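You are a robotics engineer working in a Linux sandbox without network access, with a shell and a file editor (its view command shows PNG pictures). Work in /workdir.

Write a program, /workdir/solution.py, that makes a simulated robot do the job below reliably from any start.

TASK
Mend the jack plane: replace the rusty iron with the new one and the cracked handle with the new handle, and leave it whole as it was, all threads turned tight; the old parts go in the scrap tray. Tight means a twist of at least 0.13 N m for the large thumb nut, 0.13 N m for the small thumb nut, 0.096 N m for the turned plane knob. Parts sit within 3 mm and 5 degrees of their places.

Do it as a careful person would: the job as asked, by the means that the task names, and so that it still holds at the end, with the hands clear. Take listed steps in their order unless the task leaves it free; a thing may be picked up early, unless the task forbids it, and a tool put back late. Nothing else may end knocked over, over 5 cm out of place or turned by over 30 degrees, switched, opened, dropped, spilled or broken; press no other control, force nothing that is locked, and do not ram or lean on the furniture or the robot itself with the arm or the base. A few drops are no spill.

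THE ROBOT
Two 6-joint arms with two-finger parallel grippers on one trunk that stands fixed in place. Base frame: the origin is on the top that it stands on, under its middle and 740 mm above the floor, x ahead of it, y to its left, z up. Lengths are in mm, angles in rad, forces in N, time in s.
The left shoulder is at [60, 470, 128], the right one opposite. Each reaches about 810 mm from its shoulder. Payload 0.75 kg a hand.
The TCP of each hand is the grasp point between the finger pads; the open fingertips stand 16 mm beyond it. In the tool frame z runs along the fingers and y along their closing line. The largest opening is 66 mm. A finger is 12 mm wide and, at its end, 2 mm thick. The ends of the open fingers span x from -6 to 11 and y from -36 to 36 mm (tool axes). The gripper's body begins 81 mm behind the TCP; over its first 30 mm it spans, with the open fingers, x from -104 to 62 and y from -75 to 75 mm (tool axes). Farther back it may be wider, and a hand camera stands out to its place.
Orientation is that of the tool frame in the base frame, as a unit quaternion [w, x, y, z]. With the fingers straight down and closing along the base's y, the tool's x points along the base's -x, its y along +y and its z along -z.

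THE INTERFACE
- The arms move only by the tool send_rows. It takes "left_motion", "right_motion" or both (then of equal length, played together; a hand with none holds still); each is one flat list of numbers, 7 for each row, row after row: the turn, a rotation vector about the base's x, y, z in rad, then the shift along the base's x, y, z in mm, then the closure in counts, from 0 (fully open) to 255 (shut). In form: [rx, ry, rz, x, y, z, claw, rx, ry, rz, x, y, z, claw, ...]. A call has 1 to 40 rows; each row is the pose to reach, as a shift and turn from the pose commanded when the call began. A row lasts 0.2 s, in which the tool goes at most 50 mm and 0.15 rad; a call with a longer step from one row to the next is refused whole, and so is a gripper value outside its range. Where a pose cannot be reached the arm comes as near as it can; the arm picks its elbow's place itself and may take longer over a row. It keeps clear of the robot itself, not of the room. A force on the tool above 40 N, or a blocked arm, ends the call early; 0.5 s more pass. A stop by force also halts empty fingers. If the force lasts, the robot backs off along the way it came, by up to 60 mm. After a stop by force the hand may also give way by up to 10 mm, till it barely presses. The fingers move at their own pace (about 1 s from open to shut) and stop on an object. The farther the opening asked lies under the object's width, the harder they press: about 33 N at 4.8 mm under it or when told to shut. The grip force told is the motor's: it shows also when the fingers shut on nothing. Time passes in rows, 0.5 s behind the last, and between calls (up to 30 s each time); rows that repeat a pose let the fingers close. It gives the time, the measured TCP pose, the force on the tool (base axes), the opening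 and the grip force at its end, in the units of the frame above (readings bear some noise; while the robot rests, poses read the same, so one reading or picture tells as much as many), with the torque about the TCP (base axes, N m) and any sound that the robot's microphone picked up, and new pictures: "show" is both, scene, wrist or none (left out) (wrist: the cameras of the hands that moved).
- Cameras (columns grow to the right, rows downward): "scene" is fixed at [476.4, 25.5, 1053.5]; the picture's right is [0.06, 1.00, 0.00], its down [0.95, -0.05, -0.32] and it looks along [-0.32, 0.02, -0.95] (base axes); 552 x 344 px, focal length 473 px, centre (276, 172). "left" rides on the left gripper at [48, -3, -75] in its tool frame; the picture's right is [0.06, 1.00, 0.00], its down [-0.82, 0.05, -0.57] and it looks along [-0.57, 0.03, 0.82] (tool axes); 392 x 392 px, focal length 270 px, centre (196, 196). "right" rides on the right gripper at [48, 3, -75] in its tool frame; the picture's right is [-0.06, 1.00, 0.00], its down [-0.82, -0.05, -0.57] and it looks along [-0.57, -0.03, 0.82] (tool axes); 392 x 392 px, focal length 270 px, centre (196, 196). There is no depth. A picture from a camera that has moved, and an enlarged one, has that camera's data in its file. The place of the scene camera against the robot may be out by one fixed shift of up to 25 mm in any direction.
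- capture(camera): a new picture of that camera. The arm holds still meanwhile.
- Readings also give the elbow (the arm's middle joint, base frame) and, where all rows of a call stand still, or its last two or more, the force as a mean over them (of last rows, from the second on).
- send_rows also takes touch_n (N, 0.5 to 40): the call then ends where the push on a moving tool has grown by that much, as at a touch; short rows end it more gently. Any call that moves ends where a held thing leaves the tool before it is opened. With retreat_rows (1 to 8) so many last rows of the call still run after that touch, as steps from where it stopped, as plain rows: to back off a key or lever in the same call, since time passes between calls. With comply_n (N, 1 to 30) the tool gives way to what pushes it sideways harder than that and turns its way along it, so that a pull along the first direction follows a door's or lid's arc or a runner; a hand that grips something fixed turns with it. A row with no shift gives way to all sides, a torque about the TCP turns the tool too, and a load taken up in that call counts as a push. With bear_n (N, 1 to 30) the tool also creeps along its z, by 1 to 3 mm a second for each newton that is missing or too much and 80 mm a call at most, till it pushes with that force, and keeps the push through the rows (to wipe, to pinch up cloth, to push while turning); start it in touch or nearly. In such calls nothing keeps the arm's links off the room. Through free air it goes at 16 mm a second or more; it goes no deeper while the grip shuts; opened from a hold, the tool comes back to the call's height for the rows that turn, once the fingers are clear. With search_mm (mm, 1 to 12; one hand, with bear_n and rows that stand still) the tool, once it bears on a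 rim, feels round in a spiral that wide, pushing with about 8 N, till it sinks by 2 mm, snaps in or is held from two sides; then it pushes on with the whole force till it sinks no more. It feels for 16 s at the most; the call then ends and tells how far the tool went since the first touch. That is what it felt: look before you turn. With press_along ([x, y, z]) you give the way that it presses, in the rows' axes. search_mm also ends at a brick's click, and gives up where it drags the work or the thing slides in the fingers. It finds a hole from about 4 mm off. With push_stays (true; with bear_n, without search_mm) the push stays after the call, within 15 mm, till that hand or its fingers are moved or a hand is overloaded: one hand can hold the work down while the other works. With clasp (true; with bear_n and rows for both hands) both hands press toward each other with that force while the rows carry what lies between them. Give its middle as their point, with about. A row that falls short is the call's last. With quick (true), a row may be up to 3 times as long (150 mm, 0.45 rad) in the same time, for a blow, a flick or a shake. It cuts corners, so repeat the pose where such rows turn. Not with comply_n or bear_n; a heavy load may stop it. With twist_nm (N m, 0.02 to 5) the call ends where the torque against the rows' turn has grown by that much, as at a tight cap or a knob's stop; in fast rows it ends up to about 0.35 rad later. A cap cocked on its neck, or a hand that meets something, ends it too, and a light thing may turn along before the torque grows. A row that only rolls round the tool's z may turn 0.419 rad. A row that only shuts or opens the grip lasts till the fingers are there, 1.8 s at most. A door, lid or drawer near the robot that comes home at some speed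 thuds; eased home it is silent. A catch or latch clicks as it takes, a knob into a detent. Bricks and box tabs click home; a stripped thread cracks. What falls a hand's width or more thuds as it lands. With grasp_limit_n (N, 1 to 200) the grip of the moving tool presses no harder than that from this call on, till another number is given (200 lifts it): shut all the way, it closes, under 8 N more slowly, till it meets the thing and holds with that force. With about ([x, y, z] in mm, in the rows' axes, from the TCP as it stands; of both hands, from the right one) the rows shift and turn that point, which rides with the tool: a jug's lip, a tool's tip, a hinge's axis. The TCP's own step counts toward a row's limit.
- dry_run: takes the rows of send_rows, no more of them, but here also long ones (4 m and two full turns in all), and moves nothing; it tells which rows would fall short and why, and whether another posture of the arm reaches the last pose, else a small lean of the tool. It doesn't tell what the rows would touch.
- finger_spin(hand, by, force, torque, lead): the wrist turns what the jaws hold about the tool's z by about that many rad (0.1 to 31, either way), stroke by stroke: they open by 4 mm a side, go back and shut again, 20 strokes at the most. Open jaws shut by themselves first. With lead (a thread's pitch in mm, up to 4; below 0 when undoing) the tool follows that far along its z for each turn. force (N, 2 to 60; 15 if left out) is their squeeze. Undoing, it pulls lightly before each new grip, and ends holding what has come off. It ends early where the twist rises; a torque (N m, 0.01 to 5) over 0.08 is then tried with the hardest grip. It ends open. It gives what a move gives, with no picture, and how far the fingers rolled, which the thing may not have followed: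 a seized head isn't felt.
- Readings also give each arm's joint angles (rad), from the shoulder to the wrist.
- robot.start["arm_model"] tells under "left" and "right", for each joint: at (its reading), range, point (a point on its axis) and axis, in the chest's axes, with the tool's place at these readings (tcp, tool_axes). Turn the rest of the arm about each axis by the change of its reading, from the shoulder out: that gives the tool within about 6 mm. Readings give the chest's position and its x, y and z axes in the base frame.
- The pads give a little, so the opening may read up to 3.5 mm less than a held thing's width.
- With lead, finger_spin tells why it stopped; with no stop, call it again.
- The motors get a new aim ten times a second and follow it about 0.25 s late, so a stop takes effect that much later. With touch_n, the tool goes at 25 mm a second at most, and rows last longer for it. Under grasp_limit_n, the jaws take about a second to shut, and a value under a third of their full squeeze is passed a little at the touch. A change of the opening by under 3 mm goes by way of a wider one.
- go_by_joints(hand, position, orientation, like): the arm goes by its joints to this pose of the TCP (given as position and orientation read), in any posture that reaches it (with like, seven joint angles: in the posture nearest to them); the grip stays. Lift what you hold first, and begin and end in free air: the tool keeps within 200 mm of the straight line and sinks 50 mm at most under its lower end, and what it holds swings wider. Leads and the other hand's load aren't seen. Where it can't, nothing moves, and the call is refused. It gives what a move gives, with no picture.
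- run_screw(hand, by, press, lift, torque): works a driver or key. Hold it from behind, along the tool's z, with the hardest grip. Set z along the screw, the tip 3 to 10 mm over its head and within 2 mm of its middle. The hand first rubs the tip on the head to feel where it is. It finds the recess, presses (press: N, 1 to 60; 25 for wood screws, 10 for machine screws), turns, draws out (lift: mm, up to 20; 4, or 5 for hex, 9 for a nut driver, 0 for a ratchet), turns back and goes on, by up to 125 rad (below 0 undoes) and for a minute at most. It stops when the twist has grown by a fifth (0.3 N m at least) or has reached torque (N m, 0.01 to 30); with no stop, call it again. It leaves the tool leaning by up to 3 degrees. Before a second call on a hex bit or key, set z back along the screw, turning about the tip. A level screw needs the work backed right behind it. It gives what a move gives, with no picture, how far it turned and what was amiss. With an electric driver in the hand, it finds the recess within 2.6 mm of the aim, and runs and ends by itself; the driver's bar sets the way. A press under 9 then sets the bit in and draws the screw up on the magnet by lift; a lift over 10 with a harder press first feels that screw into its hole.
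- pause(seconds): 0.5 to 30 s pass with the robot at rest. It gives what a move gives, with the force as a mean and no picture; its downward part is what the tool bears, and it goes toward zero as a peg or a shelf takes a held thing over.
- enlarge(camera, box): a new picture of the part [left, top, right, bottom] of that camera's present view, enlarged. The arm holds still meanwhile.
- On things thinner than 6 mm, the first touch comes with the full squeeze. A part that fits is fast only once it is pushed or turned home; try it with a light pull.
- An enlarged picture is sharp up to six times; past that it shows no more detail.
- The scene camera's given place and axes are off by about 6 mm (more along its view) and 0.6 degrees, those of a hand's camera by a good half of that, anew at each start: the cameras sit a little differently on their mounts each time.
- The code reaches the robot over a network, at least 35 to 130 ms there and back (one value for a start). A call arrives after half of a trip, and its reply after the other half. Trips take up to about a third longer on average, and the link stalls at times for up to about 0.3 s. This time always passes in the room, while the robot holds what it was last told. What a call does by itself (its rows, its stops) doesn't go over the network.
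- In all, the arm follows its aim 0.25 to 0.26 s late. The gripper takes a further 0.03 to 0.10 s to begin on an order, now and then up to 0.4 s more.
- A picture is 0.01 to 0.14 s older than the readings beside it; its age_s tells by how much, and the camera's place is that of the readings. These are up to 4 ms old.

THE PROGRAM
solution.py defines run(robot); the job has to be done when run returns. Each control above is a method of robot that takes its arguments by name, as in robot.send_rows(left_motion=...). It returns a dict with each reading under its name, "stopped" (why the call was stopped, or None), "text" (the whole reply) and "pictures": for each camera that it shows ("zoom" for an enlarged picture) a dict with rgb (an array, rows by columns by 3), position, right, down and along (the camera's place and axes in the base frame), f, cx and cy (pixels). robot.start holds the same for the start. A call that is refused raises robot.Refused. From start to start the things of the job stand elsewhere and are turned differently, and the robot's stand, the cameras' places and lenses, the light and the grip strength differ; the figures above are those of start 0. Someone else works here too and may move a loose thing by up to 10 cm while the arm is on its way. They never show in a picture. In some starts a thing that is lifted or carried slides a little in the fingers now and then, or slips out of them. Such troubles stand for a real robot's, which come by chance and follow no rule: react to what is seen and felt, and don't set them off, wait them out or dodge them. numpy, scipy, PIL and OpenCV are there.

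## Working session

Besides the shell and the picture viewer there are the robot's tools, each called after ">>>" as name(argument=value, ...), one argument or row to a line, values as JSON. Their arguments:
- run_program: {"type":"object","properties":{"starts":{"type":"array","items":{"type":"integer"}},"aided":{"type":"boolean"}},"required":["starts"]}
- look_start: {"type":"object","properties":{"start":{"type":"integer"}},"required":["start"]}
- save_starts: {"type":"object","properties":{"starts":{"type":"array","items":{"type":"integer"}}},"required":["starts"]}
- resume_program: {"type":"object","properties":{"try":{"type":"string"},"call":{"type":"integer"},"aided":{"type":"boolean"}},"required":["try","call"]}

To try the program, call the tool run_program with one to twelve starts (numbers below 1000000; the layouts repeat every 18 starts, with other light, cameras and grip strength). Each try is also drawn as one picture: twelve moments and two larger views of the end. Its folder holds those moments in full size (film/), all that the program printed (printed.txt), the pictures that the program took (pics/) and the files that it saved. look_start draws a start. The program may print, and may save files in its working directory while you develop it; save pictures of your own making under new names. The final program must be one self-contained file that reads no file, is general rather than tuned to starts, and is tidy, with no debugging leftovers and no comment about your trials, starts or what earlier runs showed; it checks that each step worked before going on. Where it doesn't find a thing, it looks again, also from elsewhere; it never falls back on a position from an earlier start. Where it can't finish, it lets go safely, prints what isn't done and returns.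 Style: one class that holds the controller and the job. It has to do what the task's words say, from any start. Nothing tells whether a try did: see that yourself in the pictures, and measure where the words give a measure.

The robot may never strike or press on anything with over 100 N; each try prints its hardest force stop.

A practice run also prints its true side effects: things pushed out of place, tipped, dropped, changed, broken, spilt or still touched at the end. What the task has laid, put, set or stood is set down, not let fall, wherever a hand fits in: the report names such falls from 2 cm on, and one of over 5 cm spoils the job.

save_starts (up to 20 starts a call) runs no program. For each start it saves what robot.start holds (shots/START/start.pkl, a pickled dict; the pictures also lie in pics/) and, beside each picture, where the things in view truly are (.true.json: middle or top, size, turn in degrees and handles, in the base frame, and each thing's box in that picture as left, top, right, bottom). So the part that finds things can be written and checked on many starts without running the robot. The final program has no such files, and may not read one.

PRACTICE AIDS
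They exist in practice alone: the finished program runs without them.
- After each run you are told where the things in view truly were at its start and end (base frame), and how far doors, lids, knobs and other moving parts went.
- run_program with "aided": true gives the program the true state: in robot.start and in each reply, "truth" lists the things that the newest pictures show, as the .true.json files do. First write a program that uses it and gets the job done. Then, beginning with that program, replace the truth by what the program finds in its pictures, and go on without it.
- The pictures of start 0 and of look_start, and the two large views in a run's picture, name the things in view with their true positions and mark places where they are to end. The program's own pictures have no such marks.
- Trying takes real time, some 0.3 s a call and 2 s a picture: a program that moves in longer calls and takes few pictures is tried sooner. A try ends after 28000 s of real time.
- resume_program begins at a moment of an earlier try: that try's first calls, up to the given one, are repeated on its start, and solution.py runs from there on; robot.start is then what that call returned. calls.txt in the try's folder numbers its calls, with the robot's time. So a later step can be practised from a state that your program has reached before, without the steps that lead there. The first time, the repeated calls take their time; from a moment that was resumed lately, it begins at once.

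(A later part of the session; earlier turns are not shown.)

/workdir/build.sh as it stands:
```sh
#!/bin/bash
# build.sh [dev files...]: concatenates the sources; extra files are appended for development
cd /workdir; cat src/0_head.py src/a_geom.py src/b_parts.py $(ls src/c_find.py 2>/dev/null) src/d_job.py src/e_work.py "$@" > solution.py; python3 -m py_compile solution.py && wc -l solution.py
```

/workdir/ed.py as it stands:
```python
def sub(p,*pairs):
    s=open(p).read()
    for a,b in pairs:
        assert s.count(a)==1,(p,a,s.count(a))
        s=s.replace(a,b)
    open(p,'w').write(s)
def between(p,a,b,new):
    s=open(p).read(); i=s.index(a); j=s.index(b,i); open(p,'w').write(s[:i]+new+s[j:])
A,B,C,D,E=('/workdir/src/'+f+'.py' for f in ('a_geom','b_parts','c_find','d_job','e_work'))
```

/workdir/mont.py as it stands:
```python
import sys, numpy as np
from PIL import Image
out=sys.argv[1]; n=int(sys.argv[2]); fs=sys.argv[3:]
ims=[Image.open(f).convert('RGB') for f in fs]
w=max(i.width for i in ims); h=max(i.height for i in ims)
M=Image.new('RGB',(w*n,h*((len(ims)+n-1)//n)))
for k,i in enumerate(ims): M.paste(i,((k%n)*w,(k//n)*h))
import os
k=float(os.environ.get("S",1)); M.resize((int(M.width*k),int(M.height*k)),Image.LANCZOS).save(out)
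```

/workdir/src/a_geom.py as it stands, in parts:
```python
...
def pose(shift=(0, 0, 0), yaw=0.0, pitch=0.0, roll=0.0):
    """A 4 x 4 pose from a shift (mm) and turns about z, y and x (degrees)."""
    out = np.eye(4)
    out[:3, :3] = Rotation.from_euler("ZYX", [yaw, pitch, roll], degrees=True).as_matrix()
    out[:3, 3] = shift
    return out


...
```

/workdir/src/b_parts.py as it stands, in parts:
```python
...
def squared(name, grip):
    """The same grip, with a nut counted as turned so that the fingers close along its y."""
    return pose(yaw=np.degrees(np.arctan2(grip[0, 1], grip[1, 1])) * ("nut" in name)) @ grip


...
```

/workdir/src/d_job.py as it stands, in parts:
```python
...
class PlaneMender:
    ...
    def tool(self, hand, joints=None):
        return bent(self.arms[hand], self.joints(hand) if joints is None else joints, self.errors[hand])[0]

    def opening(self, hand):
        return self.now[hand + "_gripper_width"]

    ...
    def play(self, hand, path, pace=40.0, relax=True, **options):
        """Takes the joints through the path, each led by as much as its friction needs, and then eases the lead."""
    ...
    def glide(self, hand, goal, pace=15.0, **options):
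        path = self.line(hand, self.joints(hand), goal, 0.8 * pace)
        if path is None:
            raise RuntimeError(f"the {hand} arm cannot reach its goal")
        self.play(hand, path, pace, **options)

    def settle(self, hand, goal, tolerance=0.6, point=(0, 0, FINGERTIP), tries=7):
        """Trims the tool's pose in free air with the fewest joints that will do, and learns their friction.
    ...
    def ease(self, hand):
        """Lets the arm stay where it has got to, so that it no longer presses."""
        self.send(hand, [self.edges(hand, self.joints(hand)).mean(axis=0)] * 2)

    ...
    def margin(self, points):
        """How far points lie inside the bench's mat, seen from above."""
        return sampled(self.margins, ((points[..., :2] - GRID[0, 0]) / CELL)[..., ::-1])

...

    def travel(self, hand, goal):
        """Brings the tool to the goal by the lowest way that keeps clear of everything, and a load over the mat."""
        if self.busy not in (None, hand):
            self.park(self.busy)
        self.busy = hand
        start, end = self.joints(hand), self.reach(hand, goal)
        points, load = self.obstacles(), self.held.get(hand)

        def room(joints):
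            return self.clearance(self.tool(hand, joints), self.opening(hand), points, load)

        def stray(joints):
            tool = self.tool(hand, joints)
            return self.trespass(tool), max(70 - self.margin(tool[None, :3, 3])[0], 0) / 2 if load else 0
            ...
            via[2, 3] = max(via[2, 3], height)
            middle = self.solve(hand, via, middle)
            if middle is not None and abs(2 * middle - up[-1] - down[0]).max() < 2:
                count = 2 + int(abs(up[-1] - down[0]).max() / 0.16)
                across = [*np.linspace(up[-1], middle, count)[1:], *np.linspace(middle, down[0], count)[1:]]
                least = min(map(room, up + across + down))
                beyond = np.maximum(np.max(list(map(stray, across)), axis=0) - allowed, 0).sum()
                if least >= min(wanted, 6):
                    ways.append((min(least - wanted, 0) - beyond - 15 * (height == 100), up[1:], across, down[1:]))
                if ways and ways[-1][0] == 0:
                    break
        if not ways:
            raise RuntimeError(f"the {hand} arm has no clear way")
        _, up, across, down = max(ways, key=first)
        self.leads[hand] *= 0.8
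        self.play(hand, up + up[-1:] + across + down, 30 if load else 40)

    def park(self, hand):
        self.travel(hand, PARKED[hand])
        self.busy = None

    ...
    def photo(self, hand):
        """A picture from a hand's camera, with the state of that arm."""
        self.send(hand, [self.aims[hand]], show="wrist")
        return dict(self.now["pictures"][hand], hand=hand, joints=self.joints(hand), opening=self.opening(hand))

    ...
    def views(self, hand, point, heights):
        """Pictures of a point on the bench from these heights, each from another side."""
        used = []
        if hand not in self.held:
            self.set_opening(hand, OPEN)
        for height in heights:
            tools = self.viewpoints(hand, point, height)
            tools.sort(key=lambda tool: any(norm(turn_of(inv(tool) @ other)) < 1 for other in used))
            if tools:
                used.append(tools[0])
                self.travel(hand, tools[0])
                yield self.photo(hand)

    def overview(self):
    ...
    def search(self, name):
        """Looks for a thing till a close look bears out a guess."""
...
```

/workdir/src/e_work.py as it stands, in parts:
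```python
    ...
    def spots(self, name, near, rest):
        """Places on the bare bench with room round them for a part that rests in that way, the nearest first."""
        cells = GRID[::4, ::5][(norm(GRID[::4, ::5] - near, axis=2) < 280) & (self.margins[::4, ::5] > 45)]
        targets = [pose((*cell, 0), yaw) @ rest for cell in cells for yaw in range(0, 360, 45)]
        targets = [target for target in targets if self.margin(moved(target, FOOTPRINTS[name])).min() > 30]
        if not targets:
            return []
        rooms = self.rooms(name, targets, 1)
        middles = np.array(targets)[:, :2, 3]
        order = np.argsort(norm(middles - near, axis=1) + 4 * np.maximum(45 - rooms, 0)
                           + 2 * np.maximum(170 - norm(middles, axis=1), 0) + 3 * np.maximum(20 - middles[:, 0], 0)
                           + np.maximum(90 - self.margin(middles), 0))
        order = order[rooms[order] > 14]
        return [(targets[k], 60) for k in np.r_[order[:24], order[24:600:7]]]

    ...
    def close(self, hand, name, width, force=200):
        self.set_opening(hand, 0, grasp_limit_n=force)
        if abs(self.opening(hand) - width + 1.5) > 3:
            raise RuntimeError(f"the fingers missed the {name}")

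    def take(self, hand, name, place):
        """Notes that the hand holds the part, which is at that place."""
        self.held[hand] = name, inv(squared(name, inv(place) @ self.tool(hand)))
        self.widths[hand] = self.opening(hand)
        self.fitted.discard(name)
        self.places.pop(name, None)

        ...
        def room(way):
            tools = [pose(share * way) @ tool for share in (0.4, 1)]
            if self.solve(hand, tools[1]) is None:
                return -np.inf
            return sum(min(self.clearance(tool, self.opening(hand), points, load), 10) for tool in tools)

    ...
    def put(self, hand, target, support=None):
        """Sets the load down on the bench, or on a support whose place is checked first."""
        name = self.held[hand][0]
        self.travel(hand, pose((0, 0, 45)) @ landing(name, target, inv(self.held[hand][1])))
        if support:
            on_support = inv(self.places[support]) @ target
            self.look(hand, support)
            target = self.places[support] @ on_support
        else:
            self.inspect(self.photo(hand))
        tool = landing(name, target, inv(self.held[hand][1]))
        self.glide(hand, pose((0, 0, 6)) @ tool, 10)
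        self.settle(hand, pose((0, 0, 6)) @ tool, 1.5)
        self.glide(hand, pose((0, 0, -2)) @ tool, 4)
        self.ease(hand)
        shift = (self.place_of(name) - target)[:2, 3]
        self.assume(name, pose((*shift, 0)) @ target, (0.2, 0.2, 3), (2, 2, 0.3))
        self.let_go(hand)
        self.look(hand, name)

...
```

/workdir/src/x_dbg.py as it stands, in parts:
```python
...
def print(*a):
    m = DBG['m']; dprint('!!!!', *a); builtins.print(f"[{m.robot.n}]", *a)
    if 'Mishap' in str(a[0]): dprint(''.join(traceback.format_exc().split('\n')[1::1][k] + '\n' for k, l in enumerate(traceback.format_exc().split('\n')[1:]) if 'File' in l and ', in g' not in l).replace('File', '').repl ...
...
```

```bash
cd /workdir && python3 - <<'EOF'
import re,glob,numpy as np
R=[]
for f in sorted(glob.glob('/workdir/runs/03[135]_*/log.txt')+glob.glob('/workdir/runs/04[01]_*/log.txt')):
    L=open(f).read().split('\n')
    for k,l in enumerate(L):
        if ' look ' in l and ' tray' in l[:40] and ' h ' in l:
            m=re.search(r'(rusty iro|cracked h) \[(\S+), (\S+), (\S+)\]',l)
            if not m: continue
            h=float(l.split(' h ')[-1]); z=float(m.group(4)); bel=h+(15.5 if 'rusty' in m.group(1) else 6+47)
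            st=re.search(r'o(\d+) confirm tray share (\S+) step \[(.*?)\] \[(.*?)\]',L[k-1]); s=[float(x) for x in st.group(4).split()]
            fin=[x for x in L[k:k+6] if 'glide' in x or 'STOP' in x]
            F=re.search(r'F \[.*?, .*?, (.*?)\]',fin[1]) if len(fin)>1 else None
            R.append((m.group(1),f[14:26],st.group(1),float(st.group(2)),round(bel-z+s[2],1),round(bel-z,1),s,F and float(F.group(1))))
for n in ('rusty iro','cracked h'):
    A=np.array([(r[4],r[5]) for r in R if r[0]==n]); print(n,len(A),'before',A[:,0].mean().round(1),A[:,0].std().round(1),'after',A[:,1].mean().round(1),A[:,1].std().round(1))
    print('forces',sorted(r[7] or 99 for r in R if r[0]==n))
for r in sorted(R,key=lambda r:-abs(r[5]))[:14]: print(r)
EOF
S=0.7 python3 mont.py /tmp/m.jpg 2 runs/041_start188/o0{57,59}.jpg
```

```text
rusty iro 55 before 1.0 1.6 after 2.4 1.6
forces [-3.5, -2.2, -2.1, -1.9, -1.7, -1.7, -1.7, -1.5, -1.3, -1.2, -1.2, -1.2, -1.2, -0.9, -0.1, 0.4, 1.3, 2.0, 2.2, 2.4, 2.9, 3.0, 3.8, 4.0, 4.1, 4.3, 4.7, 5.3, 6.2, 6.3, 6.5, 6.9, 7.0, 7.1, 7.2, 7.4, 8.5, 9.3, 9.6, 9.9, 9.9, 10.0, 10.1, 10.3, 10.8, 11.2, 11.3, 13.0, 13.0, 13.2, 14.1, 15.0, 15.8, 20.6, 99]
cracked h 50 before 2.4 6.8 after 1.3 7.2
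forces [-1.2, -0.4, -0.1, 0.3, 0.5, 0.7, 0.8, 1.1, 1.2, 1.4, 1.8, 2.3, 2.3, 2.3, 2.4, 2.5, 2.6, 2.7, 3.1, 3.2, 3.3, 3.5, 3.5, 3.7, 4.5, 4.6, 4.6, 4.6, 4.7, 4.8, 5.0, 5.2, 5.2, 5.3, 5.4, 5.4, 5.4, 6.0, 6.2, 7.3, 7.4, 7.5, 8.5, 9.5, 10.7, 11.0, 11.9, 13.6, 15.1, 99]
('cracked h', '041_start189', '164', 0.64, 49.1, 51.1, [-2.4, -0.1, -2.0], 15.1)
('rusty iro', '041_start188', '057', 0.66, 1.4, 6.6, [-2.3, 1.4, -5.2], None)
('rusty iro', '041_start189', '059', 0.7, 3.4, 4.6, [-1.3, -2.2, -1.2], 9.3)
('rusty iro', '035_start170', '056', 0.73, 1.7, 4.5, [-1.2, 1.4, -2.8], 15.8)
('rusty iro', '035_start169', '062', 0.57, -0.0, 4.4, [-2.7, -1.1, -4.4], 10.1)
('rusty iro', '031_start146', '059', 0.74, 0.0, 4.2, [-1.8, -2.4, -4.2], 6.2)
('rusty iro', '040_start180', '056', 0.72, 1.4, 4.2, [2.1, -0.8, -2.8], 6.5)
('rusty iro', '040_start176', '063', 0.79, 1.8, 4.1, [-0.7, -0.7, -2.3], 13.2)
('rusty iro', '041_start193', '055', 0.74, 2.3, 4.1, [-0.9, -2.0, -1.8], 9.9)
('rusty iro', '031_start143', '059', 0.79, 3.2, 4.0, [4.8, -1.9, -0.8], 13.0)
('rusty iro', '040_start184', '060', 0.75, -0.2, 3.8, [1.9, 0.8, -4.0], 15.0)
('rusty iro', '041_start197', '059', 0.62, 3.8, 3.6, [-5.1, 0.3, 0.2], 7.2)
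('rusty iro', '031_start137', '057', 0.67, 1.3, 3.4, [-0.6, -0.9, -2.1], 6.9)
('rusty iro', '041_start196', '056', 0.75, 2.2, 3.4, [1.0, 2.2, -1.2], 11.3)
```

View /tmp/m.jpg

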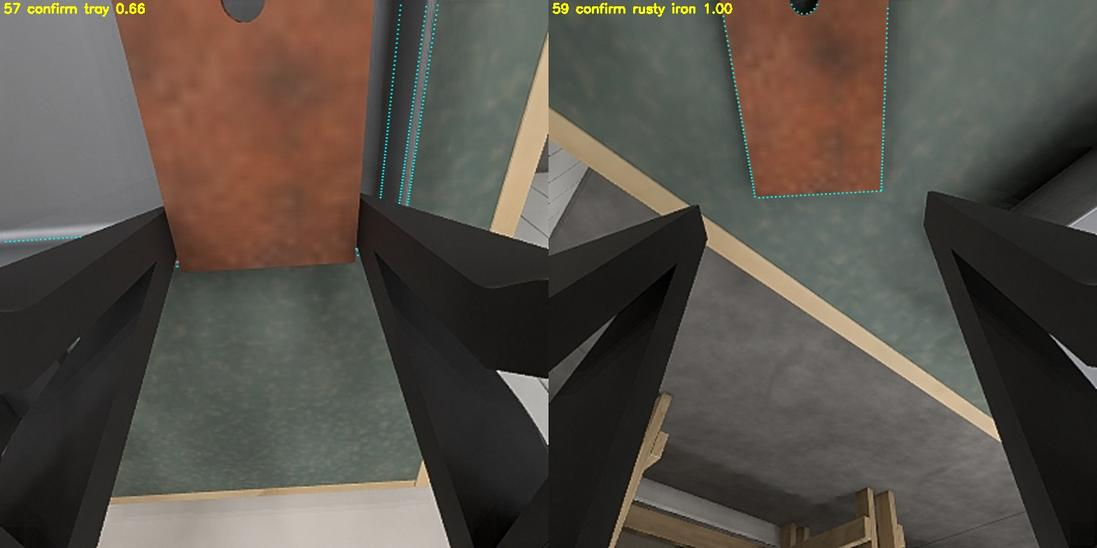

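```bash
cd /workdir && python3 - <<'EOF'
from ed import *
sub(E,('''            raise RuntimeError(f"the fingers missed the {name}")
''','''            raise RuntimeError(f"the fingers missed the {name}")
        self.widths[hand] = self.opening(hand)
'''),
('''inv(squared(name, inv(place) @ self.tool(hand)))
        self.widths[hand] = self.opening(hand)
''','''inv(squared(name, inv(place) @ self.tool(hand)))
'''),
('''        self.glide(hand, pose((0, 0, 6)) @ tool, 10)
        self.settle(hand, pose((0, 0, 6)) @ tool, 1.5)
        self.glide(hand, pose((0, 0, -2)) @ tool, 4)
        self.ease(hand)
''','''        self.glide(hand, pose((0, 0, 10)) @ tool, 10)
        self.settle(hand, pose((0, 0, 10)) @ tool, 1.5)
        for height in (6, 2.5, -0.5, -3.5):
            self.glide(hand, pose((0, 0, height)) @ tool, 4, relax=False)
            if self.now[hand + "_contact_force"][2] > 5:
                break
        self.ease(hand)
'''),
('''+ np.maximum(90 - self.margin(middles), 0))''','''+ np.maximum(90 - self.margin(middles), 0) + 2 * np.maximum(abs(middles[:, 1]) - 380, 0))'''))
sub(D,('''    def travel(self, hand, goal):
        """Brings the tool to the goal by the lowest way that keeps clear of everything, and a load over the mat."""
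        if self.busy not in (None, hand):
            self.park(self.busy)
        self.busy = hand
        start, end''','''    def route(self, hand, goal):
        """The joint angles along the lowest way to the goal that keeps clear of everything, and a load over the mat."""
        start, end'''),
('''                    ways.append((min(least - wanted, 0) - beyond - 15 * (height == 100), up[1:], across, down[1:]))
''','''                    ways.append((min(least - wanted, 0) - beyond - 15 * (height == 100),
                                 up[1:] + up[1:][-1:] + across + down[1:]))
'''),
('''        if not ways:
            raise RuntimeError(f"the {hand} arm has no clear way")
        _, up, across, down = max(ways, key=first)
        self.leads[hand] *= 0.8
        self.play(hand, up + up[-1:] + across + down, 30 if load else 40)
''','''        return max(ways, key=first)[1] if ways else None

    def travel(self, hand, goal):
        """Brings the tool to the goal, after the other hand has made room."""
        if self.busy not in (None, hand):
            self.park(self.busy)
        self.busy, path = hand, self.route(hand, goal)
        if path is None:
            raise RuntimeError(f"the {hand} arm has no clear way")
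        self.leads[hand] *= 0.8
        self.play(hand, path, 30 if hand in self.held else 40)
'''),
('''            if tools:
                used.append(tools[0])
                self.travel(hand, tools[0])
                yield self.photo(hand)
''','''            tool = next((tool for tool in tools[:8] if self.route(hand, tool)), None)
            if tool is not None:
                used.append(tool)
                self.travel(hand, tool)
                yield self.photo(hand)
'''))
EOF
./build.sh; grep -n -B14 -A12 "cannot reach" runs/041_start192/log.txt | cut -c1-200; sed -n '/recover rusty iron {/,$p' runs/041_start188/log.txt | grep -A40 "\[237" | cut -c1-150 | grep -v "fit o" | head -20
```

```text
2044 solution.py
356-[333-334 t776] glide left at [121.   2.  48.] miss [-0.  -0.1  0. ] [ 0.5  0.4 -0.3] F [-0.6, -4.1, -2.6] w 46.4
357-   fit o099 inspect  share 0.96 step [0.1 1.6 0. ] [-0.  -0.   1.4]
358-   fit o100 confirm plane share 0.92 step [ 0.  -0.1 -0.1] [ 1.1  0.1 -0.7]
359-[334-335 t777] look left plane jack plan [114, -20, 54] 82 0 | new iron [111, -36, 33] 82 11 grip [ 0.6 17.6 -0. ] [-42.6   0.2  -2.8] h 16.2
360-[335-338 t781] settle left at [121.   3.  48.] miss [ 0.2 -0.2  0.1] [ 0.2  0.4 -0.2] F [0.4, -3.9, -2.8] w 46.4
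361-[338-339 t784] glide left at [121.   3.  40.] miss [-0.1  0.2 -0.2] [0.  0.5 1. ] F [-0.4, -8.5, -2.2] w 46.4
362-   fit o101 inspect  share 0.90 step [ 0.4  0.1 -0. ] [ 0.   0.  -0.1]
363-   fit o102 confirm plane share 0.90 step [ 0.   0.1 -0.1] [-0.6  0.1 -0.5]
364-[339-340 t784] look left plane jack plan [114, -19, 54] 82 0 | new iron [112, -35, 21] 82 12 grip [ 1.  17.7 -0.1] [-42.6   0.2  -2.7] h 5.4
365-[340-340 t784] settle left at [121.   2.  40.] miss [-0.1 -0.3 -0.3] [-0.1 -0.1  0.6] F [-0.5, -8.2, -1.9] w 46.4
366-[340-341 t787] glide left at [121.   2.  32.] miss [-0.3  0.1  0.1] [ 0.7 -0.3 -1.5] F [-0.7, 2.5, -3.9] w 46.4
367-   fit o103 inspect  share 0.84 step [ 0.5  2.9 -0.6] [0.  0.4 2. ]
368-   fit o104 confirm plane share 0.89 step [ 0.1  0.  -0.1] [-0.1 -0.  -0.3]
369-[341-342 t788] look left plane jack plan [114, -19, 54] 82 0 | new iron [111, -34, 16] 82 12 grip [ 1.4 20.6 -0.8] [-42.   -0.2  -4.6] h 1.6
370:!!!! Mishap: the left arm cannot reach its goal.
371-   "", line 1997, in attempt
372-   "", line 1937, in fit
373-   "", line 1677, in let_go
374-
375----- recover new iron set()
376-[343-344 t791] glide left at [118. -10.  54.] miss [-0.3  0.   0.1] [ 0.7 -0.7 -1.7] F [-0.9, 6.2, -0.8] w 59.4
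377-[345-346 t798] travel left at [310. 430. 316.] miss [-0.1  0.5 -0.2] [ 2.9  0.1 -2. ] F [0.6, -0.7, -0.6] w 59.4
378-[345-347 t802] travel right at [118. -89. 296.] miss [0.  0.1 0.1] [ 0.1  0.4 -0.6] F [1.0, 0.1, 0.3] w 66.0
379-[348-348 t803] candidates plane [113.6 -17.2   0.1] y81.7 t0.3 TRUE jack plan [114, -19, 54] 82 0
380-   fit o105 confirm plane share 0.91 step [ 0.1  0.  -0. ] [ 0.1 -0.   0.2]
381-[349-350 t808] travel right at [114. -67. 216.] miss [-0.   0.1 -0. ] [ 0.6  0.2 -1.1] F [0.4, 1.1, 1.4] w 66.0
382-   fit o106 confirm plane share 0.88 step [ 0.   0.1 -0.2] [ 0.3 -0.9 -0. ]
```

```bash
cd /workdir && ls && wc -l src/*.py && cat build.sh
```

```text
__pycache__
build.sh
crop.py
dev.py
ed.py
fing.pkl
hv.pkl
hv2.pkl
kin.py
lib.py
log.txt
mc.py
mkresume.py
mont.py
mount.pkl
off.py
pics
pl.sh
plot.py
runs
sf.pkl
shapes.py
shots
sim.py
solution.py
src
src_v1
src_v2
src_v3
start0
studies.py
t_a.py
t_b.py
t_d.py
t_dr.py
t_f.py
t_nf.py
t_nf2.py
t_nh.py
t_p.py
t_syn.py
t_t.py
t_tw.py
t_w.py
t_y.py
th.py
tr.py
views0.pkl
    18 src/0_head.py
   287 src/a_geom.py
   298 src/b_parts.py
   177 src/c_find.py
   651 src/d_job.py
   613 src/e_work.py
    95 src/x_dbg.py
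    17 src/x_drop.py
    21 src/x_exp1.py
    21 src/x_exp2.py
    22 src/x_exp3.py
    19 src/x_keep.py
    23 src/x_nuts.py
    20 src/x_probe.py
     3 src/x_state.py
  2285 total
#!/bin/bash
# build.sh [dev files...]: concatenates the sources; extra files are appended for development
cd /workdir; cat src/0_head.py src/a_geom.py src/b_parts.py $(ls src/c_find.py 2>/dev/null) src/d_job.py src/e_work.py "$@" > solution.py; python3 -m py_compile solution.py && wc -l solution.py
```

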